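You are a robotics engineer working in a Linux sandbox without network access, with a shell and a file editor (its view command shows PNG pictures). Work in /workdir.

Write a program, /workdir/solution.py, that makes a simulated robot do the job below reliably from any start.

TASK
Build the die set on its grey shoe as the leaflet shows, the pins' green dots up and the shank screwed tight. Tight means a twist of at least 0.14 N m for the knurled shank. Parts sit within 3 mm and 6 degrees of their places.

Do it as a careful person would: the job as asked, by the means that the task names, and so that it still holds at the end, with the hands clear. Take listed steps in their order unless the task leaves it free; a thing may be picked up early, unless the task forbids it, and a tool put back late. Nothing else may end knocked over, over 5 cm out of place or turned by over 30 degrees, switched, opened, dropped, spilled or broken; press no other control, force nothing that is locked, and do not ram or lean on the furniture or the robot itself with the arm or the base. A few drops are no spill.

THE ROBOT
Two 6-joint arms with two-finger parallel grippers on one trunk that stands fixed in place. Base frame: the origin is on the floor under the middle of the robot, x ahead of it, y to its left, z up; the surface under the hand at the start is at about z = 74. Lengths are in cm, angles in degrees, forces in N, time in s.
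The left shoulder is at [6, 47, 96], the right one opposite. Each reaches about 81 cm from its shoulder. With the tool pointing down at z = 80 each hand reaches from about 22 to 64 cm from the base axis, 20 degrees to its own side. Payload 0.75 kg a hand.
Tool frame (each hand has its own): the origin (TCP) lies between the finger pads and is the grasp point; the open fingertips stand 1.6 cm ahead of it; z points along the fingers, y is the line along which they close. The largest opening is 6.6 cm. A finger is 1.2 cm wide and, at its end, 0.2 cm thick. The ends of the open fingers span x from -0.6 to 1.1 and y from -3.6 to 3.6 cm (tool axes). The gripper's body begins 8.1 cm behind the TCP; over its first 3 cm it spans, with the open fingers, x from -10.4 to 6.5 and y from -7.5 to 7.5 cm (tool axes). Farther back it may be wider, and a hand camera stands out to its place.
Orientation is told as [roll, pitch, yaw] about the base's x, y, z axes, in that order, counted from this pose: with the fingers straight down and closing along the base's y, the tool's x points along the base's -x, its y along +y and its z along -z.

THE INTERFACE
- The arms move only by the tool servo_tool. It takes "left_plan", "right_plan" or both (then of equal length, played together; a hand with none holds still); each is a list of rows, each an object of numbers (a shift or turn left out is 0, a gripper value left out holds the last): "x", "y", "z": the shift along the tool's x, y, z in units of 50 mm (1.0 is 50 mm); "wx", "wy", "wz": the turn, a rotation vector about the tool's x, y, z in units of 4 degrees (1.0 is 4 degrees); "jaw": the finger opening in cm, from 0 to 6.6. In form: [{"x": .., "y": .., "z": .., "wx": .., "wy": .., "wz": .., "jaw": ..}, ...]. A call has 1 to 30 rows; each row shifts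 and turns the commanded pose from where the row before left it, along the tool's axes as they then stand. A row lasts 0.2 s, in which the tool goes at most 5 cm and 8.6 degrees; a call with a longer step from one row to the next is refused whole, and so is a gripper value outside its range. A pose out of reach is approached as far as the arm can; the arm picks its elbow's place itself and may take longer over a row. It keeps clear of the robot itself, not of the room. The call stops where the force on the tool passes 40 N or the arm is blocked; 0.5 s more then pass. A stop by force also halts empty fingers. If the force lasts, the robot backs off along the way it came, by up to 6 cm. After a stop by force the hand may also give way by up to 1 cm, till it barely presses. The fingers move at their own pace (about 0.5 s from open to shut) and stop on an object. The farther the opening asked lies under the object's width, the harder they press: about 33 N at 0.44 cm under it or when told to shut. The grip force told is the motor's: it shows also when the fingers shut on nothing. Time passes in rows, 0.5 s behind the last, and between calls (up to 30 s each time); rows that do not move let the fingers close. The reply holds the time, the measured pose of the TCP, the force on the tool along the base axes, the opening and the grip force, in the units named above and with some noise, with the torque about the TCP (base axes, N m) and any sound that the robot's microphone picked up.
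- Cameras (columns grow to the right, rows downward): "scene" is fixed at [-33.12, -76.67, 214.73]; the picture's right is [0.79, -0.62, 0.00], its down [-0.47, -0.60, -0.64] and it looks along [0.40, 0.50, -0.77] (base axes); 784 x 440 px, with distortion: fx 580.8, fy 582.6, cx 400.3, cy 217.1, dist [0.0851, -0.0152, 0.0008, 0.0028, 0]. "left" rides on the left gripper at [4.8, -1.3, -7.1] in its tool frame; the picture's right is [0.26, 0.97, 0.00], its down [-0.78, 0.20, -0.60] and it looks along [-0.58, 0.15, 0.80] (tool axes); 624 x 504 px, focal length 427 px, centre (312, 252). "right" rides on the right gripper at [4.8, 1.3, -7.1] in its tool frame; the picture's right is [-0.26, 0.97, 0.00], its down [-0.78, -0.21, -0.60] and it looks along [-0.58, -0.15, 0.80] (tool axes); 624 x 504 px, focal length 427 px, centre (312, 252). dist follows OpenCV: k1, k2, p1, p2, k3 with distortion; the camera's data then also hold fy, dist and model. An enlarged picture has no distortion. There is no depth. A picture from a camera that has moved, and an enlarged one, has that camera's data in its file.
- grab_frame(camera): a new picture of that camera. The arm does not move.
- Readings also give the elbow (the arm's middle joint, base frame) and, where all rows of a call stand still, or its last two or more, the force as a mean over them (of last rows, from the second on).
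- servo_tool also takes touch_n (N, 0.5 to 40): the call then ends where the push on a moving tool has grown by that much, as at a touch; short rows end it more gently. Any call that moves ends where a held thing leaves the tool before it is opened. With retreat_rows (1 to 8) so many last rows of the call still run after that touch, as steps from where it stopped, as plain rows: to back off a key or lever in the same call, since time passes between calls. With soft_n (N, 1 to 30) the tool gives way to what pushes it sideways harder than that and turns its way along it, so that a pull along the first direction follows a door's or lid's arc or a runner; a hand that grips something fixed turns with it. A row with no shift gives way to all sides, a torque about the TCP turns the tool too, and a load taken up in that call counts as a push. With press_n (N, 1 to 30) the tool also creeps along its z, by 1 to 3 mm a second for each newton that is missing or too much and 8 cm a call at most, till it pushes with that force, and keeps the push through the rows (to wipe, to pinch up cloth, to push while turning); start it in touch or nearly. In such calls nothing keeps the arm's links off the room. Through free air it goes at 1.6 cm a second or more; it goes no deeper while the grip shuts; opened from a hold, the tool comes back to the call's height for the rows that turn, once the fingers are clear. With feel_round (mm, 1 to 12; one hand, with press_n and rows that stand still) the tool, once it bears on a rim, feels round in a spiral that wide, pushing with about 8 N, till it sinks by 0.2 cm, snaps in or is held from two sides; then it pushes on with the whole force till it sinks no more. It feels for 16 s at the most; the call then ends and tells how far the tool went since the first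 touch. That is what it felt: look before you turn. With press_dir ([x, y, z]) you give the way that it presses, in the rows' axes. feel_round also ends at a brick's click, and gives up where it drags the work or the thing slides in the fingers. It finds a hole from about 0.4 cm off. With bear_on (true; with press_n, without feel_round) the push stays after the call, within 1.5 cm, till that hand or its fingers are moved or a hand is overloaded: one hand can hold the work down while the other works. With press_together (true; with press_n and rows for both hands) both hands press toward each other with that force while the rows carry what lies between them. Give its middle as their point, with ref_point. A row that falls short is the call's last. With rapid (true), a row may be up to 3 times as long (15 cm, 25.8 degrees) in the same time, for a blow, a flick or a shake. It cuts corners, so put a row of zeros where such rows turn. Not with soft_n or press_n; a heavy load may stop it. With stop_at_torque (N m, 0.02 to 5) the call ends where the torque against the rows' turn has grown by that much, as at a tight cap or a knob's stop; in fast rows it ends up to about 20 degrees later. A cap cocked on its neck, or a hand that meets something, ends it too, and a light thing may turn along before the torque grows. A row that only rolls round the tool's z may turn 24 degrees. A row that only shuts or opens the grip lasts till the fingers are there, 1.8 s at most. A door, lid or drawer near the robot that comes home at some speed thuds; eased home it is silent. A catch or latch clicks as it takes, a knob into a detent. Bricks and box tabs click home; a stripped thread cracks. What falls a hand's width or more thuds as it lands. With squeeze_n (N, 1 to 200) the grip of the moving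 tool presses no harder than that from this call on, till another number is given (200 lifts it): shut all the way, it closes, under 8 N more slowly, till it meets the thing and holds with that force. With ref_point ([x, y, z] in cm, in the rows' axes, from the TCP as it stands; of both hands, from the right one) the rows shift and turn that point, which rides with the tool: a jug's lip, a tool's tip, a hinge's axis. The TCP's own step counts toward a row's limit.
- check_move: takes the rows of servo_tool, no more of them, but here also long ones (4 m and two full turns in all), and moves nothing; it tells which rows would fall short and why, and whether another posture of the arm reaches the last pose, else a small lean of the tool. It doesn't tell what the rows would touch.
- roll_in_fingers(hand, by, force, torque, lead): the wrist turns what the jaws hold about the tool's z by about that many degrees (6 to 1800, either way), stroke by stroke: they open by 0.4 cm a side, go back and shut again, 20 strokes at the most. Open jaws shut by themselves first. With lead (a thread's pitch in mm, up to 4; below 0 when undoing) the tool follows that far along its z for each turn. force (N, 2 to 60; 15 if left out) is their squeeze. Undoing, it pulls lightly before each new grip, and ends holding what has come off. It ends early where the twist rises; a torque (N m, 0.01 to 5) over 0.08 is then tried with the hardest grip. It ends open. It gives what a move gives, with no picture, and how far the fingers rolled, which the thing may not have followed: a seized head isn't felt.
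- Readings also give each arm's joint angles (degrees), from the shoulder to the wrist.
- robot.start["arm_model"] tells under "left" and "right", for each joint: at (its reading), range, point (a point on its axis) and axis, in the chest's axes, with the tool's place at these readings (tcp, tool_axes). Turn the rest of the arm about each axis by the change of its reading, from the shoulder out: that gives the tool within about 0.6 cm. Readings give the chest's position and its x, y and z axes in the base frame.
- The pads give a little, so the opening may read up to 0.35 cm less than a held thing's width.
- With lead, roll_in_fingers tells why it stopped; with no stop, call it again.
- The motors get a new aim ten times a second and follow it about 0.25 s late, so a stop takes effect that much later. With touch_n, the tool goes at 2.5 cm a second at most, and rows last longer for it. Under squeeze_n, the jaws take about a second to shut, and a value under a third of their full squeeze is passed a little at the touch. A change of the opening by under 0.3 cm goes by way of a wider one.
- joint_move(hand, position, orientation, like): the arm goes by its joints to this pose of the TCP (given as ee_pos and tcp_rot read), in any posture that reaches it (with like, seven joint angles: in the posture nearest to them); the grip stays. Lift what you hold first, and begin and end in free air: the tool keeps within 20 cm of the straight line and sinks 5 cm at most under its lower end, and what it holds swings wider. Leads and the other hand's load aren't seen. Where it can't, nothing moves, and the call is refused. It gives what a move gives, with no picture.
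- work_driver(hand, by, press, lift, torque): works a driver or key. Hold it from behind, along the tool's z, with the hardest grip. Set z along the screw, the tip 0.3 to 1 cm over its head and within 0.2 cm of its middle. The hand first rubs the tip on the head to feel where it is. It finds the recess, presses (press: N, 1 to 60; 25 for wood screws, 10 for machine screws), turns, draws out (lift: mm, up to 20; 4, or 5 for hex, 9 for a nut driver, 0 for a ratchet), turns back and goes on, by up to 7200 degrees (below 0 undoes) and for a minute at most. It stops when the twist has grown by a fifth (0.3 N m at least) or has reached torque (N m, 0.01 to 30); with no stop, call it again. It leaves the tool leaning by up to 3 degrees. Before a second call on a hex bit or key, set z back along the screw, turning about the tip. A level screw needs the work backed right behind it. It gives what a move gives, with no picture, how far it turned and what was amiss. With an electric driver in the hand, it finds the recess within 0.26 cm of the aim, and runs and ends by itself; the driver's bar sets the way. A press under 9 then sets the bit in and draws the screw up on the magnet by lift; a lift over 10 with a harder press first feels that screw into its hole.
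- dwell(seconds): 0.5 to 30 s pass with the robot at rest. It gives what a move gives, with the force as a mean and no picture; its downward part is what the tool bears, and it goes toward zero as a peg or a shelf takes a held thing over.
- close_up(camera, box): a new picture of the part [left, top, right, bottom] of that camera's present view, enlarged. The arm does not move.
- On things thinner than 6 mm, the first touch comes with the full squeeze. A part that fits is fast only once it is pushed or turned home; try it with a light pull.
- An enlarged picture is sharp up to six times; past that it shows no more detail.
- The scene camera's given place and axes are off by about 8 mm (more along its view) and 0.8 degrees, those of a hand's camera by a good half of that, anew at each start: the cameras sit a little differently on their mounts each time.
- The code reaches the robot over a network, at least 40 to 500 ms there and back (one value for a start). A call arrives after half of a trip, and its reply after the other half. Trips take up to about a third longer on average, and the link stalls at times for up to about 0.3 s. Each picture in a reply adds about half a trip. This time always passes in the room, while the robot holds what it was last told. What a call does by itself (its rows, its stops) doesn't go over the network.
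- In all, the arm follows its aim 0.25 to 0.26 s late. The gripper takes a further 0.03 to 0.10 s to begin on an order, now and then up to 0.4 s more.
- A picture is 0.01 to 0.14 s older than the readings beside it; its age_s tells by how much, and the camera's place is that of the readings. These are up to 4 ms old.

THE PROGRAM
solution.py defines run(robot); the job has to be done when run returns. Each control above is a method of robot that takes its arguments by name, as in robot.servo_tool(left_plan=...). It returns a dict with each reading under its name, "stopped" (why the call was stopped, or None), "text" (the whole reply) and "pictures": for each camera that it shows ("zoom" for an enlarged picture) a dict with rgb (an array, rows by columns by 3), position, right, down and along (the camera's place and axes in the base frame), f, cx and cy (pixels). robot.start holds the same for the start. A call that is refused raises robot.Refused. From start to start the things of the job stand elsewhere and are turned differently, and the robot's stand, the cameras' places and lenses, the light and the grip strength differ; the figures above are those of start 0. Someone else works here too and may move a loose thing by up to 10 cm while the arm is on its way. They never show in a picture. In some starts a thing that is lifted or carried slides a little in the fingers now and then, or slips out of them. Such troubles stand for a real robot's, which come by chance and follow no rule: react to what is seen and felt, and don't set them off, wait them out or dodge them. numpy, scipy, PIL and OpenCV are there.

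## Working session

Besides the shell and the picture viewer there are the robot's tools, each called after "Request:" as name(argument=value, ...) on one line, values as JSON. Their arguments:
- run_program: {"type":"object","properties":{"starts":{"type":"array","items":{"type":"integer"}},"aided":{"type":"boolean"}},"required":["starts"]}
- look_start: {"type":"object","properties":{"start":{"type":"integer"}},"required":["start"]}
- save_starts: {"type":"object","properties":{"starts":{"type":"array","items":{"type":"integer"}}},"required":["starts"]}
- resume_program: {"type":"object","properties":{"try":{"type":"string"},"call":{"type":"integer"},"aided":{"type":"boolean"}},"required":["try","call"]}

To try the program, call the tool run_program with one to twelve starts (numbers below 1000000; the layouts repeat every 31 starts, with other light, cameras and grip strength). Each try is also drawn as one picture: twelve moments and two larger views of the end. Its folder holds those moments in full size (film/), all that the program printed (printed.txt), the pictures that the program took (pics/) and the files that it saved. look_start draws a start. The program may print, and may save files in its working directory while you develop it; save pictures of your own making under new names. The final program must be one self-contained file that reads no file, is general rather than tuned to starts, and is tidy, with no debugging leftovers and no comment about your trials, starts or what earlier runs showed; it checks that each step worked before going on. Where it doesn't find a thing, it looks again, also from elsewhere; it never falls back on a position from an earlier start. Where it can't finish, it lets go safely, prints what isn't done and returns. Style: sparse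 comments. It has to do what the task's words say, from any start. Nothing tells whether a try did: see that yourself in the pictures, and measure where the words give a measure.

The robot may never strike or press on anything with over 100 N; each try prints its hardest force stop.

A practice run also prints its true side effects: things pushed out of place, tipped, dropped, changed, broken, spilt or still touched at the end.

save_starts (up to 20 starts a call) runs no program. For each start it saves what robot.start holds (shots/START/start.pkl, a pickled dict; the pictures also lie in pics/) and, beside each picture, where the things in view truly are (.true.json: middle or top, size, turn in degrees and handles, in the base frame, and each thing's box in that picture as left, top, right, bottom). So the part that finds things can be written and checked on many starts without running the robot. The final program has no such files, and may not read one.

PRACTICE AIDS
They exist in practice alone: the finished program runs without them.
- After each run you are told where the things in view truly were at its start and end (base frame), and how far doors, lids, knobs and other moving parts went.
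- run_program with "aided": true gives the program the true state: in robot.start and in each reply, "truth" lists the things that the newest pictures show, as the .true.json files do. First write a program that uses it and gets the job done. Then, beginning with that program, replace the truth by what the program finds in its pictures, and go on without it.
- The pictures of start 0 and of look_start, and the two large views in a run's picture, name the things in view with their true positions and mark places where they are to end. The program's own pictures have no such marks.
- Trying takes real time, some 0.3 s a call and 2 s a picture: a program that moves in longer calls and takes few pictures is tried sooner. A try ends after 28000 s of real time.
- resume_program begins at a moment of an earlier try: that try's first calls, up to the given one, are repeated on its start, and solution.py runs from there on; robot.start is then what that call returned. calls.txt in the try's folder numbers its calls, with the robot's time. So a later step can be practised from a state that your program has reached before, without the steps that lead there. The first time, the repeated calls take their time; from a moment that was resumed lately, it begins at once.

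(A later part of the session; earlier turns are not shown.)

```bash
cd /workdir; cat src/e_*.py
```

```text
# ---------------------------------------------------------------- the map of the bench

COUNTS = {"shoe": 1, "holder": 1, "plate": 1, "spring": 2, "bush": 2, "shank": 1, "punch": 1, "pin": 2,
          "post": 1, "button": 1}
AREA = np.array([[15.0, -44.0], [80.0, 62.0]])
SLIDE = np.array([0.1, 0.02, 0.1, 0.5 * DEG, 2 * DEG, 0.5 * DEG])
SPIGOT = {"button": 0.9, "post": 1.1}
# The score of a plain match, for the parts whose outlines are faint.
PLAIN = {"pin": 0.5, "punch": 0.7, "shank": 0.65, "button": 0.7}


def spread_of(level=0.0, height=0.0, lean=0.0, yaw=0.0):
    return np.array([level, level, height, lean * DEG, lean * DEG, yaw * DEG])


def quality(body):
    return body.score / PLAIN.get(body.kind, 0.75)


def top_view(view, colour, z, cell):
    """The picture's colour map laid on the height z, and where on it the camera sees."""
    x, y = (np.arange(a, b, cell) for a, b in AREA.T)
    X = np.stack(np.broadcast_arrays(x[:, None], y, z), -1).astype(float)
    uv = view.project(X)
    seen = (uv > 3).all(2) & (uv < view.size - 4).all(2) & (view.depth(X) < 75)
    seen[seen] = view.shows(X[seen], 0.15)
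    return X, sample(view.colour(colour), uv) * seen, seen.astype(np.float32)


def smear(image, kernel):
    return cv2.filter2D(image, -1, kernel.astype(np.float32) / kernel.sum(), borderType=cv2.BORDER_CONSTANT)


def sightings(view, kind):
    """Rough upright poses at which the picture has the part's colour with bare bench round it."""
    shape = SHAPES[kind]
    r0, r1, z = shape.patch
    cell = 0.5 if shape.box else 0.25
    X, colour, seen = top_view(view, shape.colour, TABLE + z, cell)
    bench = sample(view.colour("bench"), view.project(X)) * seen
    k = cell * np.arange(-int((shape.radius + 2.5) / cell), int((shape.radius + 2.5) / cell) + 1)
    x, y = np.broadcast_arrays(k[:, None], k)
    yaws, scores = np.arange(0, 180, 12) * DEG if shape.box else [0.0], []
    for yaw in yaws:
        if shape.box:
            out = shape.distance(np.dstack([x, y, 0 * x + z / 2]) @ rot_z(yaw))
            own, rim = out < 0, (out > 0.8) & (out < 2.3)
            around = rim
        else:
            r = np.hypot(x, y)
            own, rim = (r >= r0 - 0.05) & (r <= r1 + 0.05), (r > shape.radius + 0.2) & (r < shape.radius + 1.0)
            around = (r > shape.radius + 0.5) & (r < shape.radius + 2.5)
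        own_seen, rim_seen = smear(seen, own), smear(seen, rim) + 1e-3
        score = smear(colour, own) / np.maximum(own_seen, 0.7) - smear(colour, rim) / rim_seen
        scores.append(score * (smear(bench, around) > 0.25) * (own_seen > 0.6))
    best, score = np.argmax(scores, axis=0), np.max(scores, axis=0)
    found = []
    while len(found) < COUNTS[kind] + 2 and score.max() > 0.2:
        at = np.unravel_index(score.argmax(), score.shape)
        found.append(pose([*X[at][:2], TABLE], rot_z(yaws[best[at]])))
        score[norm(X - X[at]) < (5 if shape.box else 2.5)] = 0
    return found + [T @ pose(0, rot_z(np.pi)) for T in found if kind == "shoe"]


def strangers(view, kind, known, leaflet):
    """Pixels round which the picture has the part's colour and edges that no known body explains."""
    uv = np.dstack(np.meshgrid(*(np.arange(1.5, n, 4) for n in view.size)))
    X = view.on_level(uv.reshape(-1, 2), TABLE + 1)
    free = view.shows(X, 0.3) & (X[:, :2] > AREA[0] + 3).all(1) & (X[:, :2] < AREA[1]).all(1)
    free &= (leaflet.distance(X) > 0.5) & (view.depth(X) < 60)
    for body in (b for b in known if not b.shape.box):
        free[free] = ~body.hides(view.eye, view.on_level(uv.reshape(-1, 2)[free], TABLE - 0.3), 0.3)
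    free = free.reshape(uv.shape[:2]).astype(np.float32)
    for body in (b for b in known if b.shape.box):
        discs = [(P, 0.4) for P in view.outline(body)[0]] + [((x, y, z), r) for x, y, r, z in body.shape.rings]
        for P, r in ((apply(body.T, P), r) for P, r in discs):
            centre = tuple(int(u / 4) for u in view.project(P))
            cv2.circle(free, centre, int(r * view.f / max(5.0, view.depth(P)) / 4) + 1, 0, -1)
    edges, colour = (cv2.GaussianBlur(cv2.resize(m, free.shape[::-1], interpolation=cv2.INTER_AREA) * free, (0, 0), 4)
                     for m in (ramp(np.hypot(*view.grain(1.0)), 0.25, 0.6), view.colour(SHAPES[kind].flank)))
    score, found = edges * np.sqrt(colour), []
    while len(found) < 3 and score.max() > 0.015:
        found.append(uv[np.unravel_index(score.argmax(), score.shape)])
        score[norm(uv - found[-1]) < 50] = 0
    return found


def fit_alone(view, body, known):
    """Draws one body's outline onto the picture's edges, with the camera taken as known."""
    stiffness, total = np.diag(spread_of(1.0, *((1.0, 15) if body.shape.box else (0.3, 6)), 15) ** -2.0), np.zeros(6)
    for spread in np.geomspace((0.8 if body.shape.box else 0.25) * view.f / view.depth(body.middle), 1.5, 8):
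        outline = view.outline(body, known)
        if len(outline[0]) < 10:
            return
        X, G, miss, body.fit = view.pulls(body, outline, spread)
        J = np.c_[G, np.cross(X - body.middle, G)]
        d = np.linalg.solve(J.T @ J + stiffness, J.T @ miss - stiffness @ total)
        body.T, total = nudged(pose(body.middle), d) @ shifted(body.T, -body.middle), total + d


def groove(view, T):
    """How plainly a pin at T shows the dark groove near its foot."""
    eye = apply(inv(T), view.eye)
    z, a = np.meshgrid(np.arange(1.1, 2.5, 0.03), np.arctan2(eye[1], eye[0]) + np.linspace(-0.8, 0.8, 21))
    light = sample(view.tones[False], view.project(apply(T, np.dstack([1.1 * np.cos(a), 1.1 * np.sin(a), z])))).mean(2)
    return np.clip(np.minimum(light[:, :-10], light[:, 10:]) - light[:, 5:-5], -0.02, 0.3).mean(0).max()


def identify(view, kind, uv, known, seats=()):
    """The part, standing, leaning or lying on whatever is there, that best explains the picture round a pixel."""
    shape, levels = SHAPES[kind], [TABLE]
    for other in known:
        top = apply(other.T, [0, 0, other.shape.patch[2]])[2]
        under = view.on_level(uv, top + min(shape.radius, shape.height / 2)) * [1, 1, 0] + (top - 0.7) * UP
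        if other.distance(under) < 0.7 * shape.span and min(abs(top - z) for z in levels) > 0.9:
            levels.append(top)
    leans = (0, 15) if shape.box else (shape.lying, 25, 65, 115) if len(levels) > 1 else (shape.lying,)
    attitudes = list(itertools.product(leans, range(0, 360, 30))) + ([] if shape.box else [(0, 0), (180, 0)])

    def merit(body):
        lean = lean_of(body.T) / DEG
        propped = ramp(min(lean, abs(lean - shape.lying), 180 - lean), 5, 15)
        return (body.score - 0.1 - 0.06 * propped) * np.sqrt(len(view.outline(body, known)[0]))

    def fitted(T):
        body = Body(kind, T)
        fit_alone(view, body, known)
        sunk = -min([o.distance(body.hull).max() - 1 for o in known] + [body.hull[:, 2].min() - TABLE])
        scores = view.search(body, 0, known)[0], view.search(body, 0, known, detail=16, by_hue=False)[0]
        body.score = np.mean(scores) * ramp(sunk, 1.2, 0.4) * ramp(view.shows(body.hull).mean(), 0.3, 0.8)
        return body

    tried = []
    for level, (lean, yaw) in itertools.product(levels, attitudes):
        body = Body(kind, shape.resting(np.zeros(2), level, lean * DEG, yaw * DEG))
        body.T = shifted(body.T, view.on_level(uv, body.middle[2]) - body.middle)
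        reach = max(2.0, 0.8 * shape.span) * view.f / max(8.0, view.depth(body.middle))
        body.score, slid, turn = view.search(body, reach, (), np.arange(-12, 13, 6) * DEG, min(10, 26 / shape.span))
        body.T = shifted(body.turned(turn), view.on_level(uv + slid, body.middle[2]) - body.middle)
        tried.append(body)
    best = [fitted(b.T) for b in sorted(sorted(tried, key=lambda b: b.score)[-30:], key=merit)[-10:]]
    best += [fitted(b.reversed()) for b in sorted(best, key=merit)[-3:] if not shape.box]
    best += [fitted(T) for T in seats if norm(view.project(Body(kind, T).middle) - uv) < 60]
    body = max(best, key=merit)
    if kind == "spring" and body.T[2, 2] < 0:
        body.T = body.reversed()
    if kind == "pin" and abs(body.T[2, 2]) < 0.8 and groove(view, body.reversed()) > groove(view, body.T):
        body = fitted(body.reversed())
    return body


class Leaflet:
    """The standing leaflet as an obstacle: a wedge that rises away from its front edge."""

    HALF, SLOPE, HEIGHT = 21.0, 64 * DEG, 26.5

    def __init__(self):
        self.T = None

    def find(self, views):
        paper, bench = 0, 0
        for view in views:
            X, green, seen = top_view(view, "bench", TABLE, 0.5)
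            paper, bench = paper + seen - green, bench + green
        vote = ((paper - 2 * bench) / (paper + 2 * bench + 0.3)).astype(np.float32)
        k = 0.5 * np.arange(-52, 53)
        grid = np.dstack(np.broadcast_arrays(k[:, None], k, 0))
        best = 0.25
        for yaw in np.arange(-24, 25, 2) * DEG:
            x, y, _ = (grid @ rot_z(yaw)).transpose(2, 0, 1)
            sheet = (x > 0) & (x < 2.5) & (abs(y) < self.HALF)
            before = (abs(x) < 2.5) & (abs(y) < self.HALF + 3) & ~sheet
            beside = before & (x > 0)
            score = 0.45 * (smear(vote, sheet) - smear(vote, before)) - 0.1 * smear(vote, beside)
            score *= X[..., 0] > 48
            if score.max() > best:
                best = score.max()
                self.T = pose(X[np.unravel_index(score.argmax(), score.shape)], rot_z(yaw))

    def distance(self, X):
        if self.T is None:
            return np.full(len(X), 99.0)
        x, y, z = apply(inv(self.T), X).T
        return np.max([z * np.cos(self.SLOPE) - x * np.sin(self.SLOPE), abs(y) - self.HALF - 2, z - self.HEIGHT], axis=0)


class Map:
    """One Kalman filter over the parts' poses and the arms' errors."""

    def __init__(self, arms):
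        self.arms, self.loose, self.built, self.leaflet = arms, [], [], Leaflet()
        self.lost = {}
        self.P = np.zeros((0, 0))
        for arm in arms:
            self.enter(arm, ARM_SPREAD)

    def enter(self, item, spread):
        """Gives the item its slot, with nothing known beyond the spread."""
        if item.slot is None:
            item.slot = np.arange(len(spread)) + len(self.P)
            self.P = np.pad(self.P, (0, len(spread)))
        self.P[item.slot], self.P[:, item.slot] = 0, 0
        self.loosen(item, spread)

    def loosen(self, item, spread):
        self.P[item.slot, item.slot] += spread ** 2

    def add(self, body, spread):
        self.loose.append(body)
        self.enter(body, spread)

    def lay(self, body):
        """Maps a part anew where it has come to rest, flat on the bench if it is nearly so."""
        shape, lean = body.shape, lean_of(body.T) / DEG
        rest = min((0, shape.lying, 180), key=lambda angle: abs(angle - lean))
        flat = abs(rest - lean) < (3 if shape.box else 8) and body.hull[:, 2].min() < TABLE + 0.6
        if flat:
            yaw = np.arctan2(body.T[1, 2], body.T[0, 2]) if rest == shape.lying else yaw_of(body.T)
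            body.T = shape.resting(body.xy, TABLE, rest * DEG, yaw)
        if body in self.loose:
            self.forget(body)
        body.checked = True
        self.add(body, spread_of(0.7, *((0.01, 0.1) if flat else (0.5, 4)), 4))

    def lose(self, body):
        if body in self.loose:
            self.forget(body)
        self.lost[body.kind] = body.xy

    def forget(self, body):
        keep = np.setdiff1d(np.arange(len(self.P)), body.slot)
        self.P = self.P[np.ix_(keep, keep)]
        self.loose.remove(body)
        for item in self.loose:
            item.slot = np.searchsorted(keep, item.slot)
        body.slot = None

    def build_in(self, body, seat):
        self.forget(body)
        body.seat, body.T = seat, self.shoe.T @ seat
        self.built.append(body)

    @property
    def shoe(self):
        return next((b for b in self.loose if b.kind == "shoe"), None)

    @property
    def bodies(self):
        return self.loose + (self.built if self.shoe else [])

    def host(self, body):
        return body if body.seat is None else self.shoe

    def of(self, kind):
        return [b for b in self.loose if b.kind == kind]

    def missing(self):
        kinds = [b.kind for b in self.loose + self.built]
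        return [kind for kind, n in COUNTS.items() if kinds.count(kind) < n]

    def set_mount(self, arm, views):
        at = arm.slot[MOUNT]
        arm.errors[MOUNT], self.P[np.ix_(at, at)] = fit_mount(arm, views)

    def shift(self, view, d):
        """Changes the state by d. Gives the camera's nudge for each of its arm's errors."""
        for arm in self.arms:
            arm.errors = arm.errors + d[arm.slot]
        arm, camera = view.arm, view.arm.place_camera(view)
        for body in self.bodies:
            if body is arm.held:
                arm.grip = nudged(pose(PAD), d[body.slot]) @ shifted(arm.grip, -PAD)
                body.T = view.tool @ arm.grip
            else:
                body.T = nudged(body.T, d[body.slot]) if body.seat is None else self.shoe.T @ body.seat
        return camera

    def rows(self, view, camera, body, X, G):
        """How measures along G at the body's points X change with the state."""
        J, arm = np.zeros((len(X), len(self.P))), view.arm
        by_arm = -np.c_[G, np.cross(X - view.eye, G)] @ camera
        if body is arm.held:
            J[:, arm.slot[MOUNT]] = by_arm[:, MOUNT]
            J[:, body.slot] = np.c_[G, np.cross(X - apply(view.tool, PAD), G)] @ camera[:, MOUNT]
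        else:
            host = self.host(body)
            J[:, arm.slot] = by_arm
            J[:, host.slot] = np.c_[G, np.cross(X - host.T[:3, 3], G)]
        return J

    def match(self, view):
        """Finds the known bodies one by one, each narrowing the search for the next.

        Gives the shift that it made to the state, the bodies found and those plainly not there.
        """
        total, P = np.zeros(len(self.P)), self.P.copy()
        camera = self.shift(view, total)
        found, absent, order = [], [], list(COUNTS)
        for body in sorted(self.bodies, key=lambda b: order.index(b.kind)):
            if not 2 < view.depth(body.middle) < 70 or abs(view.project(body.middle) - view.centre).max() > 700:
                continue
            X = apply(body.T, view.outline(body, self.bodies)[0])
            if len(X) < (40 if body.shape.box else 20):
                continue
            centre = X.mean(0)
            z, uv = view.depth(centre), view.project(centre)
            G = np.c_[np.eye(2), (view.centre - uv) / view.f] @ view.T[:3, :3].T * view.f / z
            J = self.rows(view, camera, body, np.array([centre] * 2), G)
            spin = np.zeros(len(P))
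            spin[view.arm.slot], spin[self.host(body).slot[5]] = -camera[5], 1
            steps = int(min(5, 1.3 * np.sqrt(spin @ P @ spin) / DEG)) if body.shape.box else 0
            S = J @ P @ J.T
            reach = min(110, 3 * np.sqrt(np.linalg.eigvalsh(S).max()) + 0.12 * view.f / z + 2)
            score, slid, turn = view.search(body, reach, self.bodies, 2 * DEG * np.arange(-steps, steps + 1))
            body.score = score
            if quality(body) < 0.4:
                patch = apply(body.T, body.finish()[1])
                if z < 45 and view.visible(body, patch, self.bodies).mean() > (0.9 if lean_of(body.T) < 0.6 else 0.35):
                    absent.append(body)
                continue
            turned = body.T[:3, 3] + rot_z(turn) @ (centre - body.T[:3, 3])
            miss, noise = slid + view.project(turned) - uv, [0.1 * view.f / z + 1.5] * 2
            if steps:
                J, miss, noise = np.vstack([J, spin]), np.r_[miss, turn], noise + [1.5 * DEG]
            K = P @ J.T @ np.linalg.inv(J @ P @ J.T + np.diag(noise) ** 2)
            total, P = total + K @ miss, P - K @ J @ P
            camera = self.shift(view, K @ miss)
            found.append(body)
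        return total, found, absent

    def refine(self, view, total, found):
        """Draws the outlines of the bodies found onto the picture's edges. Gives those that fit."""
        camera, after = self.shift(view, 0 * total), self.P
        for i, spread in enumerate((4, 3, 2.5, 2, 1.6, 1.4, 1.4)):
            if i in (0, 3):
                outlines = {body: view.outline(body, self.bodies) for body in found}
            H, g, kept = np.zeros_like(self.P), np.zeros(len(self.P)), []
            for body in (b for b in found if len(outlines[b][0]) >= 10):
                X, G, miss, body.fit = view.pulls(body, outlines[body], spread)
                if i < 4 or body.fit > 0.3:
                    J = self.rows(view, camera, body, X, G)
                    H, g = H + J.T @ J, g + J.T @ (miss + J @ total)
                    kept.append(body)
            after = np.linalg.solve(np.eye(len(H)) + self.P @ H, self.P)
            camera, total, found = self.shift(view, after @ g - total), after @ g, kept
        self.P = (after + after.T) / 2
        return found

    def discover(self, view, enough):
        """Adds the missing parts that the picture shows well enough, and gives them."""
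        count = len(self.loose)
        for kind in self.missing() if enough < 1 else ():
            guesses = sightings(view, kind) if kind not in SPIGOT or enough < 0.7 else []
            for holder in self.of("holder") if kind in SPIGOT else ():
                guesses += [holder.T @ pose([x, 0, 4.0 - SPIGOT[kind]]) for x in (-6, 6)]
            tried = []
            for T in guesses:
                body, on_bench = Body(kind, T), T[2, 3] < TABLE + 1
                if not view.shows(body.middle[None])[0]:
                    continue
                for reach, turns in ((1.6, (-8, -4, 0, 4, 8)), (0.4, (-2, 0, 2))) if on_bench else ((0.6, (0,)),):
                    top = apply(body.T, [0, 0, body.shape.patch[2]])
                    body.score, slid, turn = view.search(body, reach * view.f / view.depth(top), self.bodies,
                                                         np.array(turns if body.shape.box else (0,)) * DEG)
                    body.T = nudged(body.T, np.r_[view.on_level(view.project(top) + slid, top[2]) - top, 0, 0, turn])
                patch = apply(body.T, body.shape.patch_points())
                if view.visible(body, patch, self.bodies).mean() > (0.6 if body.shape.box else 0.85):
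                    tried.append((quality(body) - (0.2 if on_bench and kind in SPIGOT else 0), len(tried), body))
            for merit, _, body in sorted(tried, reverse=True):
                top = apply(body.T, [0, 0, body.shape.height])
                middle = top if body.T[2, 3] > TABLE + 1 else np.r_[body.xy, TABLE + 1]
                free = all(o.distance(middle) > 0.8 for o in self.bodies)
                if merit > enough and free and kind in self.missing():
                    self.add(body, spread_of(1.0, 0.01, 0.1, 3 if body.shape.box else 0))
        return self.loose[count:]

    def update(self, view, enough=0.75):
        """Takes in a picture. Gives the bodies that it shows."""
        arm = view.arm
        moved = gap(arm.looked_from, view.told)
        keep, at = np.exp(-0.05 - norm(moved[:3]) / 12 - norm(moved[3:])), arm.slot[REST]
        arm.looked_from = view.told
        arm.errors[REST] *= keep
        self.P[at] *= keep
        self.P[:, at] *= keep
        self.P[at, at] += (1 - keep ** 2) * ARM_SPREAD[REST] ** 2
        for body in self.loose:
            self.loosen(body, SLIDE if body is arm.held else spread_of(0.015, yaw=0.05 if body.shape.box else 0))
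        total, found, absent = self.match(view)
        new = self.discover(view, enough)
        if new:
            self.shift(view, -np.pad(total, (0, len(self.P) - len(total))))
            total, found, absent = self.match(view)
        view.absent, found = absent, self.refine(view, total, found)
        for body in list(self.loose):
            body.misses = 0 if body in found else body.misses + (body in absent and body is not arm.held)
            if body.misses > 1:
                self.lose(body)
            elif body in new and not (body in found and body.fit > 0.65 * enough):
                self.forget(body)
        return [b for b in found if b in self.bodies]
```

```bash
cd /workdir; cat src/f_*.py
```

```text
# ---------------------------------------------------------------- planning

# For each part: how high on it the fingertips end, its width there, and where they end coming from its foot.
GRIPS = {"button": (1.15, 3.0, 1.7), "post": (1.8, 1.8, 2.8), "pin": (2.9, 2.2, 4.3), "spring": (0.9, 3.4, 1.3),
         "bush": (0.9, 3.0, 0.9), "plate": (0.4, 5.0, 1.0), "punch": (4.0, 1.8, 4.6), "shank": (1.2, 3.6, 2.2)}
ALL_TURNS = np.arange(0, 360, 10) * DEG
Carry = collections.namedtuple("Carry", "cost arm lean goal")


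def grip_for(kind, lean):
    """The part's pose in a tool that leans so much against it, about the closing line."""
    R, half = hand_axes(0, lean), 0.3 * abs(np.cos(lean)) + 0.48 * abs(np.sin(lean))
    height = GRIPS[kind][0] + half if np.cos(lean) > -0.1 else GRIPS[kind][2] - half
    return inv(pose(height * UP - R @ PAD, R))


def opening_for(kind):
    return min(OPEN, GRIPS[kind][1] + 1.6)


def hand_balls(arm, jaw):
    """The hand as balls (x, y, z, r) in its own axes, with the margin that each is to keep."""
    balls = [(x, side * (jaw / 2 + y), TIP_Z - d, 0.05 + 0.1 * d)
             for d in (0, 0.8, 1.6, 2.5, 3.5, 4.5, 6, 7.5) for side in (1, -1)
             for x in np.linspace(-0.25 - 0.362 * d, 0.72 + 0.225 * d, 3) for y in (0.1 * d, 0.22 + 0.44 * d)]
    balls += [(x, y, -8.3, 1.0) for x in (-3, -1, 1, 2.5) for y in np.linspace(-7.5, 7.5, 11)]
    return np.array(balls + [(5.4, -1.4 * arm.sign, -8, 2.4), (-8.3, 0, -11.5, 4.5), (0, 0, -20, 6)])


def room_for(world, X, ignore):
    """How far each point is from the bench and all that stands on it."""
    gaps = [b.distance(X) for b in world.bodies if b is not ignore]
    return np.min(gaps + [X[:, 2] - TABLE, world.leaflet.distance(X) - 0.5], axis=0)


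def hand_room(world, tool, balls, ignore=None):
    return room_for(world, apply(tool, balls[:, :3]), ignore) - balls[:, 3]


def drawn_back(tool, height):
    """The tool's pose drawn back along the fingers till it stands so much higher."""
    return shifted(tool, tool[:3, 2] * height / min(tool[2, 2], -0.6))


def route(world, arm, goal):
    """Read poses by which the hand and its load go up, across and down to the read pose goal."""
    way = gap(arm.read, goal)
    if norm(way[:2]) < 2.5 and norm(way[3:]) < 10 * DEG:
        return [goal]
    balls, first, last = hand_balls(arm, arm.jaw if arm.held else OPEN), arm.joints(arm.read), arm.joints(goal)
    if arm.held:
        balls = np.vstack([balls, np.pad(apply(arm.grip, arm.held.shape.hull), ((0, 0), (0, 1)))])
    stops = np.linspace(0, 1, 2 + int(max(norm(way[:2]) / 3.8, abs(last - first).max() / (15 * DEG))))
    path = [pose(arm.read[:3, 3] + k * way[:3], arm.forward(first + k * (last - first))[0][:3, :3]) for k in stops]
    hulls, level = [b.hull for b in world.bodies if b is not arm.held], TABLE
    for T in path:
        X = apply(arm.true(T), balls[:, :3])
        ground = np.full(len(X), TABLE + (0.0 if arm.held and not world.missing() else 7.7))
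        for hull in hulls:
            near = norm(X[:, None, :2] - hull[:, :2]).min(1) < balls[:, 3] + 4.0
            ground[near] = np.maximum(ground[near], hull[:, 2].max())
        level = max(level, T[2, 3] + (ground + 3.0 + balls[:, 3] - X[:, 2]).max())
    path = [arm.within_reach(shifted(T, max(0, level - T[2, 3]) * UP)) for T in path]
    for T, _ in itertools.product(path[1:-1], range(10)):
        T[0, 3] -= (world.leaflet.distance(apply(arm.true(T), balls[:, :3])) - balls[:, 3]).min() < 2
    return path + [goal]


def stance(world, arm, body, T, grip, slack=0.0):
    """The cost and the turn about the part's axis with which the arm best holds the part at T."""
    balls, best = hand_balls(arm, opening_for(body.kind)), (np.inf, None)
    for angle in (0, np.pi) if body.shape.box else ALL_TURNS:
        turn = pose(0, rot_z(angle))
        tool = T @ turn @ inv(grip)
        askew = abs(wrap(np.arctan2(-tool[0, 1], tool[1, 1]) - arm.heading_to(T[:3, 3]))) / DEG
        cost = 0.12 * askew + 0.4 * max(0, askew - 115) + 25 * abs(tool[2, 1])
        if cost > best[0] or abs(tool[2, 1]) > 0.45 or tool[2, 2] > -0.58 + 0.1 * slack:
            continue
        spare = arm.spare(tool) + 2 * slack
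        if spare > 0.5:
            spare = min(spare, arm.spare(shifted(tool, 5 * UP)) + 2 * slack)
            room = hand_room(world, tool, balls, body)
            cost += 3 * max(0, 5 - spare) + 25 * max(0, (np.minimum(balls[:, 3], 0.6) - room).max())
            if spare > 0.5 and room.min() > -0.3 * slack and cost < best[0]:
                best = (cost, turn)
    return best


def free_spots(world, body, giver, taker):
    """Upright poses on the bare bench, the handiest for the two arms first."""
    shape, spots = body.shape, []
    for x, y, yaw in itertools.product(range(27, 57, 2), range(-28, 46, 2), range(0, 180, 30) if shape.box else (0,)):
        T = pose([x, y, TABLE], rot_z(yaw * DEG))
        X = apply(T, shape.hull * [1, 1, 0] + UP)
        room = min(o.distance(X).min() for o in world.loose if o is not body)
        if room > 1.8 and X[:, 0].min() > 24 and world.leaflet.distance(X).min() > 5:
            stretch = [max(0, norm(T[:2, 3] - arm.shoulder[:2]) - 55) for arm in (giver, taker)]
            cramped = max(0, (4.5 if lean_of(body.T) < 0.6 else 7.5) - room)
            spots.append((stretch[0] + 1.5 * stretch[1] + 2 * cramped + 0.05 * norm(T[:2, 3] - body.xy), T))
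    return [T for _, T in sorted(spots, key=lambda spot: spot[0])]


class Planner:
    """Finds the way in which a part is best taken up and carried on toward its seat."""

    def __init__(self, world, body):
        self.world, self.body, self.known = world, body, {}

    def holding(self, arm, T, lean):
        key = arm.side, T.tobytes(), lean
            self.known[key] = stance(self.world, arm, self.body, T, grip_for(self.body.kind, lean * DEG))[0]

    def carry(self, source, goal, care=1.0):
        """The cheapest way for one hand to take the part from one pose to another."""
        leans = np.arange(-180, 180, 4)
        tilts = np.array([abs(lean_of(T) / DEG - abs(leans)) for T in (source, goal)])
        efforts = care * (tilts + 0.02 * tilts ** 2).mean(0) + 5 * (leans < -24)
        best = Carry(np.inf, None, 0, goal)
        usable = tilts.max(0) < 53
        for (cost, lean), arm in itertools.product(sorted(zip(efforts[usable], leans[usable])), self.world.arms):
            for T in (source, goal):
                if cost < best.cost:
                    cost += self.holding(arm, T, lean)
            if cost < best.cost:
                best = Carry(cost, arm, lean * DEG, goal)
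        return best

    def by_way_of(self, stages, enough):
        """The best first carry over the given pairs of a pose on the bench and the pose after it."""
        found = []
        for stop, after in stages:
            first = self.carry(self.body.T, stop, care=0.3)
            if first.cost < np.inf:
                found.append(first._replace(cost=first.cost + self.carry(stop, after).cost))
            if sum(carry.cost < np.inf for carry in found) == enough:
                break
        return min(found + [Carry(np.inf, None, 0, None)], key=lambda carry: carry.cost)

    def next_carry(self, goal):
        """To the goal itself, or to where it stands handier, or to where it lies handier; else None."""
        world, body, shape = self.world, self.body, self.body.shape
        best, detour = self.carry(body.T, goal), 45 if body.kind in ("post", "punch") else 22
        giver = self.carry(body.T, body.T).arm if best.cost > detour + 8 else None
        if giver:
            spots = free_spots(world, body, giver, world.arms[0])[:60:2]
            relay = self.by_way_of([(spot, goal) for spot in spots], 5)
            if relay.cost + detour < best.cost:
                best = relay
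        if giver and best.cost == np.inf and not shape.box:
            spots = free_spots(world, body, giver, giver)[:18:3]
            best = self.by_way_of([(spot, spot) for spot in spots], 3)
            if best.cost == np.inf:
                best = self.by_way_of([(shape.resting(spot[:2, 3], TABLE, shape.lying * DEG, yaw), spot)
                                       for spot in spots for yaw in ALL_TURNS[::3]], 8)
        return best if best.cost < np.inf else None


def view_pose(world, arm, target, distance, slant, turn=0.0):
    """A clear pose from which the camera sees the target above the fingers, or None."""
    ray, balls = arm.nominal[:3, :3] @ unit([0, -0.2, 1]), hand_balls(arm, OPEN)
    for farther, lean in itertools.product((0, 3, 6), np.arange(slant - 25, 46, 4)):
        R = hand_axes(arm.heading_to(target) + turn * DEG, lean * DEG)
        T = pose(target - R @ ((distance + farther) * ray + arm.nominal[:3, 3]), R)
        if arm.spare(T) > 2 and hand_room(world, T, balls, arm.held).min() > 2.5:
            return T
    return None
```

```bash
cd /workdir; cat src/g_*.py
```

```text
# ---------------------------------------------------------------- the job

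# The leaflet's steps: the part, its seat on the shoe and the heights above it at which it has to find a way in.
STEPS = [("button", (0, ROW_Y, 1.6), (0.9,)), ("post", (0, POST_Y, 1.4), (1.1,))]
STEPS += [(kind, (x, ROW_Y, z), (entry,)) for kind, z, entry in (("pin", 0.5, 2.0), ("spring", 2.5, 5.2), ("bush", 4.7, 3.0))
          for x in (PIN_X, -PIN_X)]
STEPS += [("plate", (0, ROW_Y, 5.25), (2.45, 1.45)), ("punch", (0, ROW_Y, 3.85), (3.7,)), ("shank", (0, ROW_Y, 7.3), (1.5,))]
PITCH, SHANK_HOME, TIGHT = 0.15, 6.7, 0.2
PARK = (27, 45, 108)
SURVEY = {"left": [(26, 42), (42, 38), (42, 14), (26, 16)], "right": [(26, -24), (42, -22), (36, -6), (24, -2)]}


class Job:
    def __init__(self, robot):
        self.robot = robot
        self.arms = [Arm(robot, "left"), Arm(robot, "right")]
        self.world = Map(self.arms)
        self.out, self.view, self.steps = None, None, list(STEPS)

    # -------- moving and looking

    def travel(self, arm, T, **options):
        """Goes up, across and down to about the pose T."""
        if self.out not in (None, arm):
            self.park(self.out)
        self.out = arm
        goal = arm.within_reach(arm.reading_for(T))
        for step in (4.0, 2.0, 1.0, 1.0):
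            stopped = arm.send(route(self.world, arm, goal), step=step, wait=1, **options)
            self.check_hold(arm)
            if not stopped and norm(gap(arm.read, goal)[:3]) < 3:
                return
        raise Trouble("the arm does not get there")

    def park(self, arm):
        self.out = arm
        self.travel(arm, pose(np.array(PARK) * [1, arm.sign, 1], DOWN))
        self.out = None

    def look(self, arm, **options):
        """Takes a picture into the map. Gives the bodies seen."""
        for _ in range(2):
            self.view = arm.picture()
            seen = self.world.update(self.view, **options)
            if arm.held in seen + [None]:
                break
            self.world.loosen(arm.held, 4 * SLIDE)
        return seen

    def survey(self):
        views = []
        self.park(self.arms[1])
        for arm in self.arms:
            own = []
            for xy in SURVEY[arm.side]:
                self.travel(arm, pose([*xy, 104], hand_axes(-15 * DEG * arm.sign, -15 * DEG)), jaw=OPEN)
                own.append(arm.picture())
                if len(own) == 2:
                    arm.send([], wait=3, jaw=3.5)
                    self.world.set_mount(arm, [own[-1], arm.picture()])
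            for view in own:
                self.world.update(view)
            views += own
        self.world.leaflet.find(views)
        for body in self.world.loose:
            body.checked = True

    def look_at(self, target, distance, slant, turn=0.0, **options):
        """Looks with the nearer hand that can. Gives the bodies seen, or None if neither can."""
        def effort(arm):
            return norm(target[:2] - arm.shoulder[:2]) - (12 if arm is self.out else 0)

        holding = [arm for arm in self.arms if arm.held]
        for arm in holding or sorted(self.arms, key=effort):
            T = view_pose(self.world, arm, target, distance, slant, turn)
            if T is not None:
                self.travel(arm, T, jaw=None if arm.held else OPEN)
                return self.look(arm, **options)
        return None

    def seats(self, kind):
        return [self.world.shoe.T @ pose(seat) for k, seat, _ in self.steps[:2] if k == kind and self.world.shoe]

    def examine(self, kind, at):
        """Looks closely from several sides at what may be the part, and maps it once two looks agree."""
        earlier, blanks = [], 0
        for turn in (35, -35, 0, 70, -70, 15, -15):
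            if self.look_at(at, 14 + 1.2 * SHAPES[kind].span, 25, turn, enough=1) is None:
                continue
            body = identify(self.view, kind, self.view.project(at), self.world.bodies, self.seats(kind))
            dbg(' examine', kind, body.middle, lean_of(body.T) / DEG, quality(body), tru(self, body))
            if quality(body) < 0.45 or norm(body.middle - at) > 4 + body.shape.span:
                blanks += 1
                if blanks > 1 + len(earlier):
                    break
                continue
            for other in earlier:
                along = body.T[:3, 2] @ other.T[:3, 2]
                alike = (abs(along) if kind == "spring" else along) > 0.97 and norm(body.middle - other.middle) < 0.9
                if alike and quality(body) + quality(other) > 1.2:
                    self.world.lay(body)
                    return True
            at, earlier = body.middle, earlier + [body]
        return False

    def hunt(self, kind, near, everywhere=True):
        """Looks for a missing part, first round the place given, then all over the bench."""
        world, tried = self.world, []
        spots = sorted(itertools.product((26, 42, 58), range(-32, 60, 17)), key=lambda xy: norm(xy - near))
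        sights = [(near, 15, 0, 0.7), (near, 15, 70, 0.7)] + [(xy, 10, 0, 0.7) for xy in spots]
        sights += [(xy, 30, -40, 0.55) for xy in [near] + spots]
        for xy, slant, turn, enough in sights if everywhere else sights[:4]:
            count = len(world.of(kind))
            if self.look_at(np.r_[xy, TABLE], 30, slant, turn, enough=enough) is None:
                continue
            if kind not in GRIPS:
                if len(world.of(kind)) > count:
                    return
                continue
            view, guesses = self.view, [b for b in world.of(kind) if not b.checked]
            for body in guesses:
                world.forget(body)
            pixels = [view.project(Body(kind, T).middle) for T in self.seats(kind) if view.shows(T[None, :3, 3])[0]]
            pixels += strangers(view, kind, world.bodies, world.leaflet)
            guesses += [identify(view, kind, uv, world.bodies, self.seats(kind)) for uv in pixels]
            for body in sorted(guesses, key=lambda b: 0.02 * norm(b.xy - near) - quality(b)):
                fresh = not any(norm(body.xy - p) < 2.5 and e == enough for p, e in tried)
                if fresh and quality(body) > 0.7 * enough:
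                    tried.append((body.xy, enough))
                    if self.examine(kind, body.middle):
                        return

    def take_stock(self, kind):
        """Finds again what has gone from its place, and gives the loose parts of that kind."""
        world = self.world
        for body in [b for b in world.loose if b.kind in GRIPS and not b.checked]:
            world.lose(body)
        for other in world.missing():
            needed = other in ("shoe", kind) and not world.of(other)
            if other in world.missing() and (needed or other in world.lost):
                self.hunt(other, world.lost.get(other, np.array([42.0, 10.0])), needed)
                if other not in world.missing() or not needed:
                    world.lost.pop(other, None)
        return world.of(kind) if world.shoe else []

    # -------- picking and placing

    def holding_turn(self, arm, body, T, grip):
        turn = stance(self.world, arm, body, T, grip, slack=1.0)[1]
        if turn is None:
            raise Trouble(f"the {body.kind} cannot be held there")
        return turn

    def check_hold(self, arm):
        body = arm.held
        if body and arm.jaw < 0.6:
            body.T, arm.held = arm.tool @ arm.grip, None
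            self.world.lose(body)
            raise Trouble(f"the {body.kind} has slipped out of the hand")

    def pick(self, arm, body, grip):
        world, turn = self.world, self.holding_turn(arm, body, body.T, grip)
        over = body.hull[:, 2].max() - apply(body.T @ turn @ inv(grip), PAD)[2] + 0.4

        def above(height):
            return drawn_back(body.T @ turn @ inv(grip), height)

        self.travel(arm, above(over + 5), jaw=opening_for(body.kind))
        for height, doubt in ((over + 1.2, 0.4), (0.7, 0.2)):
            world.loosen(body, spread_of(doubt, yaw=2))
            if body not in self.look(arm):
                world.lose(body)
                raise Trouble(f"the {body.kind} is not where it was")
            arm.settle(above(height), within=0.2, rise=0.35, tries=6)
        if not arm.settle(above(0), within=0.1, rise=0.1) and norm(gap(arm.tool, above(0))[:3]) > 0.3:
            arm.wary += 0.7
            self.back_off(arm, body)
            raise Trouble(f"the hand does not get to the {body.kind}")
        arm.send([], wait=3, jaw=0.0)
        if not -0.45 < arm.jaw - GRIPS[body.kind][1] < (0.25 if lean_of(body.T) < 0.3 else 0.8):
            self.back_off(arm, body)
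            world.lose(body)
            raise Trouble(f"the fingers did not close on the {body.kind}")
        start, arm.held = arm.tool, body
        arm.grip = inv(start) @ body.T @ turn
        arm.grip[1, 3] -= apply(arm.grip, apply(inv(grip), PAD))[1]
        world.enter(body, SLIDE + spread_of(0.1, 0.1, 3, 3) * (lean_of(body.T) > DEG))
        X = np.vstack([body.hull, body.T[:3, 3]])
        caught = [h for h in np.arange(0.3, 7, 0.45) if room_for(world, X + max(0.3, h - 0.6) * UP, body).min() < 0.1]
        for height in caught + [max(caught + [1.5]) + 2]:
            arm.edge_to(shifted(start, height * UP), arm.grip[:3, 3])
            self.check_hold(arm)
        self.look(arm)

    def put(self, arm, place, entries=()):
        """Sets the held part down at place(), threading it in at each entry's height above that."""
        body = arm.held
        turn = self.holding_turn(arm, body, place(), arm.grip)

        def at(height):
            return shifted(place() @ turn @ inv(arm.grip), height * UP)

        def height():
            return (arm.tool @ arm.grip)[2, 3] - place()[2, 3]

        def sink(to, **options):
            stopped = arm.edge_to(at(to), arm.grip[:3, 3], touching=True, **options)
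            self.check_hold(arm)
            dbg('  sink', options.get('push'), options.get('stir'), (inv(place()) @ arm.tool @ arm.grip)[:3, 3], (inv(place()) @ arm.tool @ arm.grip)[:2, 2] * 57, arm.force[2])
            return not stopped

        def lower(floor, patience):
            stuck = 0
            while stuck <= patience and height() > floor + 0.15:
                z = height()
                stride = 0.45 if any(0 < entry - z < 0.6 for entry in entries) else 0.9
                if not sink(z if stuck else max(z - stride, floor - 0.1), push=stuck and 1.5 + stuck, stir=0.3 * (stuck > 1)):
                    break
                stuck = 0 if z - height() > 0.15 else stuck + 1

        def thread_in(entry, aside):
            foot = arm.grip[:3, 3]
            arm.settle(shifted(at(entry - 0.05), aside - 0.35 * arm.swoop(foot)), foot, within=0.05)
            dbg(' entry', (inv(place()) @ arm.tool @ arm.grip)[:3, 3], (inv(place()) @ arm.tool @ arm.grip)[:2, 2] * 57, arm.force[2])
            return any(sink(entry - 0.3, using=SHOULDER, push=push) and height() < entry - 0.2 for push in (0, 1.5, 3))

        top = max(entries, default=0.0)
        self.travel(arm, at(top + 4))
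        self.look(arm)
        for attempt in range(8):
            arm.settle(at(top + 1.1), arm.grip[:3, 3], within=0.2, rise=0.35, tries=6)
            seen = self.look(arm)
            self.check_hold(arm)
            aside = rot_z(2.4 * attempt) @ [0.09 * (attempt > 1), 0, 0]
            if all(thread_in(entry, aside) for entry in entries):
                lower(0, 3 if entries else 1)
                sink(height(), push=2.0)
                self.look(arm)
                dbg(' home', attempt, height(), lean_of(body.T) / DEG, arm.force[2], tru(self, body))
                if height() < max(0.3, min(entries, default=0) - 0.8) and lean_of(inv(place()) @ body.T) < 6 * DEG:
                    return self.release(arm)
            for z in np.arange(height() + 0.4, top + 0.6, 0.5):
                arm.edge_to(at(z), arm.grip[:3, 3])
        raise Trouble(f"the {body.kind} does not go in")

    def release(self, arm):
        body = arm.held
        arm.edge_to(arm.tool, touching=True)
        body.T, arm.held = arm.tool @ arm.grip, None
        self.world.enter(body, spread_of(0.7, 0.7, 2, 2 if body.shape.box else 0))
        self.back_off(arm, body)

    def back_off(self, arm, body):
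        arm.send([], wait=3, jaw=opening_for(body.kind))
        arm.edge_to(drawn_back(arm.tool, 3.5), step=1.5)

    def set_down(self, arm, T):
        body = arm.held
        self.put(arm, lambda: T)
        self.world.lay(body)
        if body not in self.look(arm):
            self.world.lose(body)

    def empty_hands(self):
        for arm in (arm for arm in self.arms if arm.held):
            spots = free_spots(self.world, arm.held, arm, arm)
            T = next((T for T in spots if stance(self.world, arm, arm.held, T, arm.grip)[0] < np.inf), None)
            if T is None:
                raise Trouble(f"there is no room to put the {arm.held.kind} down")
            self.set_down(arm, T)

    def sits(self, body, seat, arm=None):
        """Whether the part is seen in that seat, at once from the arm given or else from elsewhere."""
        for turn in [None] * bool(arm) + [0, 50, -50]:
            seen = self.look(arm) if turn is None else self.look_at(body.middle, 17, 40, turn) or []
            if body not in self.world.loose or not self.world.shoe:
                break
            off = inv(self.world.shoe.T @ seat) @ body.T
            top = apply(off, body.shape.height * UP) - (body.shape.height + 0.1) * UP
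            dbg(' sits', body in seen, top, round(lean_of(off) / DEG, 1), round(quality(body), 2), tru(self, body))
            if body in seen and norm(top[:2]) < 0.35 and abs(top[2]) < 0.3 and lean_of(off) < 4 * DEG:
                self.world.build_in(body, seat)
                return True
        return False

    def advance(self, bodies):
        """Takes one of the parts a stage nearer to its seat. Gives the step that this completes, if any."""
        world, (kind, seat, entries) = self.world, self.steps[0]
        for step, body in itertools.product(self.steps[:2], bodies):
            there = step[0] == kind and norm(body.middle - Body(kind, world.shoe.T @ pose(step[1])).middle) < 0.9
            if there and self.sits(body, pose(step[1])):
                return step
        goal = world.shoe.T @ pose(seat)
        for body in sorted(world.of(kind), key=lambda b: -norm(b.middle - self.arms[0].shoulder) - 30 * b.hull[:, 2].min()):
            carry = Planner(world, body).next_carry(goal)
            if carry:
                break
        else:
            raise Trouble(f"no hand can take the {kind}")
        dbg('=====', kind, carry.arm.side, round(carry.lean / DEG), body.xy, round(lean_of(body.T) / DEG), '->', carry.goal[:3, 3], round(lean_of(carry.goal) / DEG), round(carry.cost))
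        self.pick(carry.arm, body, grip_for(kind, carry.lean))
        if carry.goal is not goal:
            return self.set_down(carry.arm, carry.goal)
        shoe = world.shoe
        self.put(carry.arm, lambda: shoe.T @ pose(seat), entries)
        return self.steps[0] if self.sits(body, pose(seat), carry.arm) else world.lose(body)

    def build_next(self):
        kind, last = self.steps[0][0], "it does not stay there"
        for _ in range(12):
            try:
                self.empty_hands()
                bodies = self.take_stock(kind)
                if not bodies:
                    last = "it or the shoe is not to be found"
                    break
                done = self.advance(bodies)
                if done:
                    return self.steps.remove(done)
            except Trouble as trouble:
                dbg('TROUBLE', trouble)
                last = trouble
        raise Trouble(f"the {kind} did not get to its place: {last}")

    # -------- screwing

    def tighten(self):
        """Screws the shank down stroke by stroke till the wrist feels it tight."""
        arm, body = self.arms[0], self.world.built[-1]
        grip = grip_for("shank", 0)
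        grip[:2, 3] = 0

        def around(roll, height=0.0):
            T = shifted(body.T @ inv(grip), height * UP)
            return T @ pose(0, rot_z(roll - arm.joints(arm.reading_for(T))[5]))

        self.travel(arm, around(0, 8), jaw=opening_for("shank"))
        for height in (4.5, 0.5):
            self.look(arm)
            arm.settle(around(0, height), np.zeros(3), within=0.2, rise=0.35, tries=6)
        turned, snug, tight = 0.0, False, False
        for stroke in range(16):
            start = -(40 if snug else 130) * DEG
            arm.roll(start - 6 * DEG - arm.joints(arm.read)[5])
            self.look(arm)
            arm.settle(around(start), np.zeros(3))
            if snug:
                arm.roll(4 * DEG)
                friction = arm.twist()
            arm.send([], wait=3, jaw=0.0)
            if abs(arm.jaw - GRIPS["shank"][1]) > 0.3:
                raise Trouble("the fingers did not close on the shank")
            for _ in range(10 if snug else 0):
                arm.roll(3 * DEG, touching=True)
                twist = arm.twist() - friction
                dbg(' twist', twist, friction, arm.jaw)
                tight = twist > TIGHT
                if tight:
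                    break
            snug = not snug and bool(arm.roll(-2 * start, 9 * DEG, touching=True, stop_at_torque=0.08))
            went = arm.joints(arm.read)[5] - start
            turned += went
            body.seat[2, 3] = max(SHANK_HOME, body.seat[2, 3] - PITCH * went / (2 * np.pi))
            arm.send([], wait=3, jaw=opening_for("shank"))
            dbg(' stroke', turned / DEG, snug, tight, tru(self, body))
            if tight:
                break
        arm.edge_to(shifted(arm.tool, 5 * UP), step=1.5)
        self.look(arm)
        dbg(' screwed', tru(self, body))
        if not tight:
            raise Trouble("the shank does not get tight")

    def withdraw(self):
        """Lets go of what is still held and takes the hands away."""
        try:
            self.empty_hands()
        except Trouble as trouble:
            print("Could not put a part down:", trouble)
        if self.out:
            self.park(self.out)


def run(robot):
    job = Job(robot)
    try:
        job.survey()
        while job.steps:
            job.build_next()
        job.tighten()
        print("The die set is built and its shank is tight.")
    except (Trouble, robot.Refused) as trouble:
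        undone = [step[0] for step in job.steps] + ["tightening the shank"]
        print(f"Stopped, as {trouble}. Not done: {', '.join(undone)}.")
    try:
        job.withdraw()
    except (Trouble, robot.Refused) as trouble:
        print("Could not take the hands away:", trouble)
```

```bash
cd /workdir; cat dev/build.py dev/harness.py dev/plan_all.py dev/d dev/ed.py dev/ov.py dev/tx.py
```

```text
"""build.py [experiment]: src -> solution.py; with a name, adds the dev harness and dev/<name>.py"""
import glob,sys
src='\n\n\n'.join(open(f).read().strip('\n') for f in sorted(glob.glob('/workdir/src/*.py')))+'\n'
if len(sys.argv)>1:
    src+='\n\n'+open('/workdir/dev/harness.py').read()
    for n in sys.argv[1:]:
        if n!='dev': src+='\n\n'+open(f'/workdir/dev/{n}.py').read()
open('/workdir/solution.py','w').write(src); compile(src,'s','exec'); print(len(src.splitlines()),'lines')
import pickle, time, os, traceback
np.set_printoptions(precision=2, suppress=True, linewidth=200)
KIND={'passed pin':'pin','die spring':'spring','guide bush':'bush','die button':'button','stop post':'post','top plate':'plate','round punch':'punch','knurled shank':'shank','punch holder':'holder','die shoe':'shoe'}
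LOG=[]; _dbg=open('dbg.txt','w')
def dbg(*a): print(f'[{len(LOG)}]',*a,file=_dbg,flush=True)
def _pack(r):
    r=dict(r)
    if r.get('pictures'): r['pictures']={k:{**p,'rgb':cv2.imencode('.png',p['rgb'])[1]} for k,p in r['pictures'].items()}
    return r
class Rec:
    def __init__(s,robot): s._r=robot; s.start=robot.start; s.Refused=robot.Refused; s.truth=robot.start.get('truth')
    def __getattr__(s,name):
        def f(**k):
            r=getattr(s._r,name)(**k); LOG.append((name,k,_pack(r)))
            if r.get('pictures'): s.truth=r.get('truth')
            if r.get('stopped'): dbg('STOPPED',r['stopped'])
            return r
        return f
def draw(view,bodies,k=1.5):
    im=cv2.resize(np.clip(view.rgb,0,255).astype(np.uint8)[...,::-1],None,fx=k,fy=k,interpolation=cv2.INTER_CUBIC)
    im=(255*(im/255.)**.75).astype(np.uint8)
    for b in bodies:
        if view.depth(b.middle)<2: continue
        X,_=view.outline(b,bodies)
        for u in view.project(apply(b.T,X)): cv2.circle(im,tuple(int(x) for x in np.rint(((u+.5)*k-.5)*8)),7,(0,0,255),-1,cv2.LINE_AA,3)
    cv2.putText(im,str(len(LOG)),(5,28),0,1,(0,255,255),2)
    return im
_update=Map.update
def _u(s,view,*a,**k):
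    t=time.time(); f=_update(s,view,*a,**k); os.makedirs('o',exist_ok=True)
    cv2.imwrite(f'o/{len(LOG):04d}.jpg',draw(view,s.bodies),[1,85])
    dbg('PIC',view.arm.side,f'{time.time()-t:.1f}s',' '.join(f"{b.kind}:{b.score:.2f}/{b.fit:.2f}" for b in f),'| absent',[(b.kind,round(b.score,2)) for b in view.absent])
    VIEWS[len(LOG)]=(view.arm.side,view.T,view.mount,view.jaw,view.tint,[(b.kind,b.T) for b in s.bodies],s.leaflet.T)
    return f
Map.update=_u; VIEWS={}
try: main=run
except NameError: pass
def run(robot):
    try: main(Rec(robot))
    except Exception: dbg('CRASH',traceback.format_exc()); print('CRASH',traceback.format_exc()[-300:])
    finally: pickle.dump(dict(start=_pack(robot.start),log=LOG,views=VIEWS),open('log.pkl','wb'))
def tru(job,body):
    c=[t for t in job.robot.truth or [] if KIND.get(t['name'])==body.kind]
    if not c: return 'not in truth'
    t=min(c,key=lambda t:norm(np.array(t['centre'])-body.middle)); return t['centre'],t['foot_top_z'],t['tilt'],t['yaw']
from lib import *
def world_of(s):
    st=pickle.load(open(f'shots/{s}/start.pkl','rb')); arms=[Arm(Fake(st),h) for h in ('left','right')]; M=Map(arms)
    for b in true_bodies(s): M.add(b,spread_of())
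    for t in true_things(s):
        if t['name']=='leaflet':
            y=wrap(t['yaw']*DEG,np.pi/2); M.leaflet.T=pose([*t['centre'][:2],74],rot_z(y))@pose([-9,0,0])
    return M
def chain(M,b,goal):
    o=[]
    for _ in range(4):
        c=Planner(M,b).next_carry(goal)
        if not c: return o+['FAIL']
        o.append(f"{c.arm.side[0].upper()}{c.lean/DEG:.0f}"+('_' if lean_of(c.goal)>1 else '')); b.T=c.goal
        if c.goal is goal: return o
    return o+['LOOP']
if __name__=='__main__':
  for s in range(int(sys.argv[1]),31,2):
    M=world_of(s); out=[]; t0=time.time()
    for kind,seat,_ in STEPS:
        c=M.of(kind)
        if not c: out.append('?'); continue
        b=max(c,key=lambda b:norm(b.middle-M.arms[0].shoulder)); o=chain(M,b,M.shoe.T@pose(seat))
        out.append(kind[:2]+':'+'>'.join(o)); M.build_in(b,pose(seat))
    print(f'{s:2d}',' '.join(o for o in out if o[3:] not in ('L0','L4','L8')),round(time.time()-t0))
#!/bin/bash
# d [run glob]: compact dbg
r=${1:-$(ls -d /workdir/runs/* | tail -1)}; [ -d "$r" ] || r=$(ls -d /workdir/runs/*$1 | tail -1)
sed 's/array//g; s/np.float64//g; s/  */ /g; s/\[ /[/g; s/ \]/]/g' $r/dbg.txt
def sub(path,a,b,n=1):
    path='/workdir/'+path; s=open(path).read(); assert s.count(a)>=1,(path,a); open(path,'w').write(s.replace(a,b) if n==0 else s.replace(a,b,n))
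def between(path,a,b,new):
    path='/workdir/'+path; s=open(path).read(); i=s.index(a); j=s.index(b,i) if b else len(s); open(path,'w').write(s[:i]+new+s[j:])
"""ov.py run cols scale calls..."""
from lib import *
cv2.imwrite('v/a.png',mont([cv2.imread(f'runs/{sys.argv[1]}/o/{int(i):04d}.jpg') for i in sys.argv[4:]],int(sys.argv[2]),float(sys.argv[3])))
from lib import *
st,L=load(sys.argv[1])
for i in map(int,sys.argv[2:]):
    n,k,r=L[i-1]; t=r['text']; print(i,n,{a:b for a,b in k.items() if 'plan' not in a},'|',' '.join(l for l in t.splitlines() if not l.startswith(('left_','right_','chest','clock')))[:700])
```

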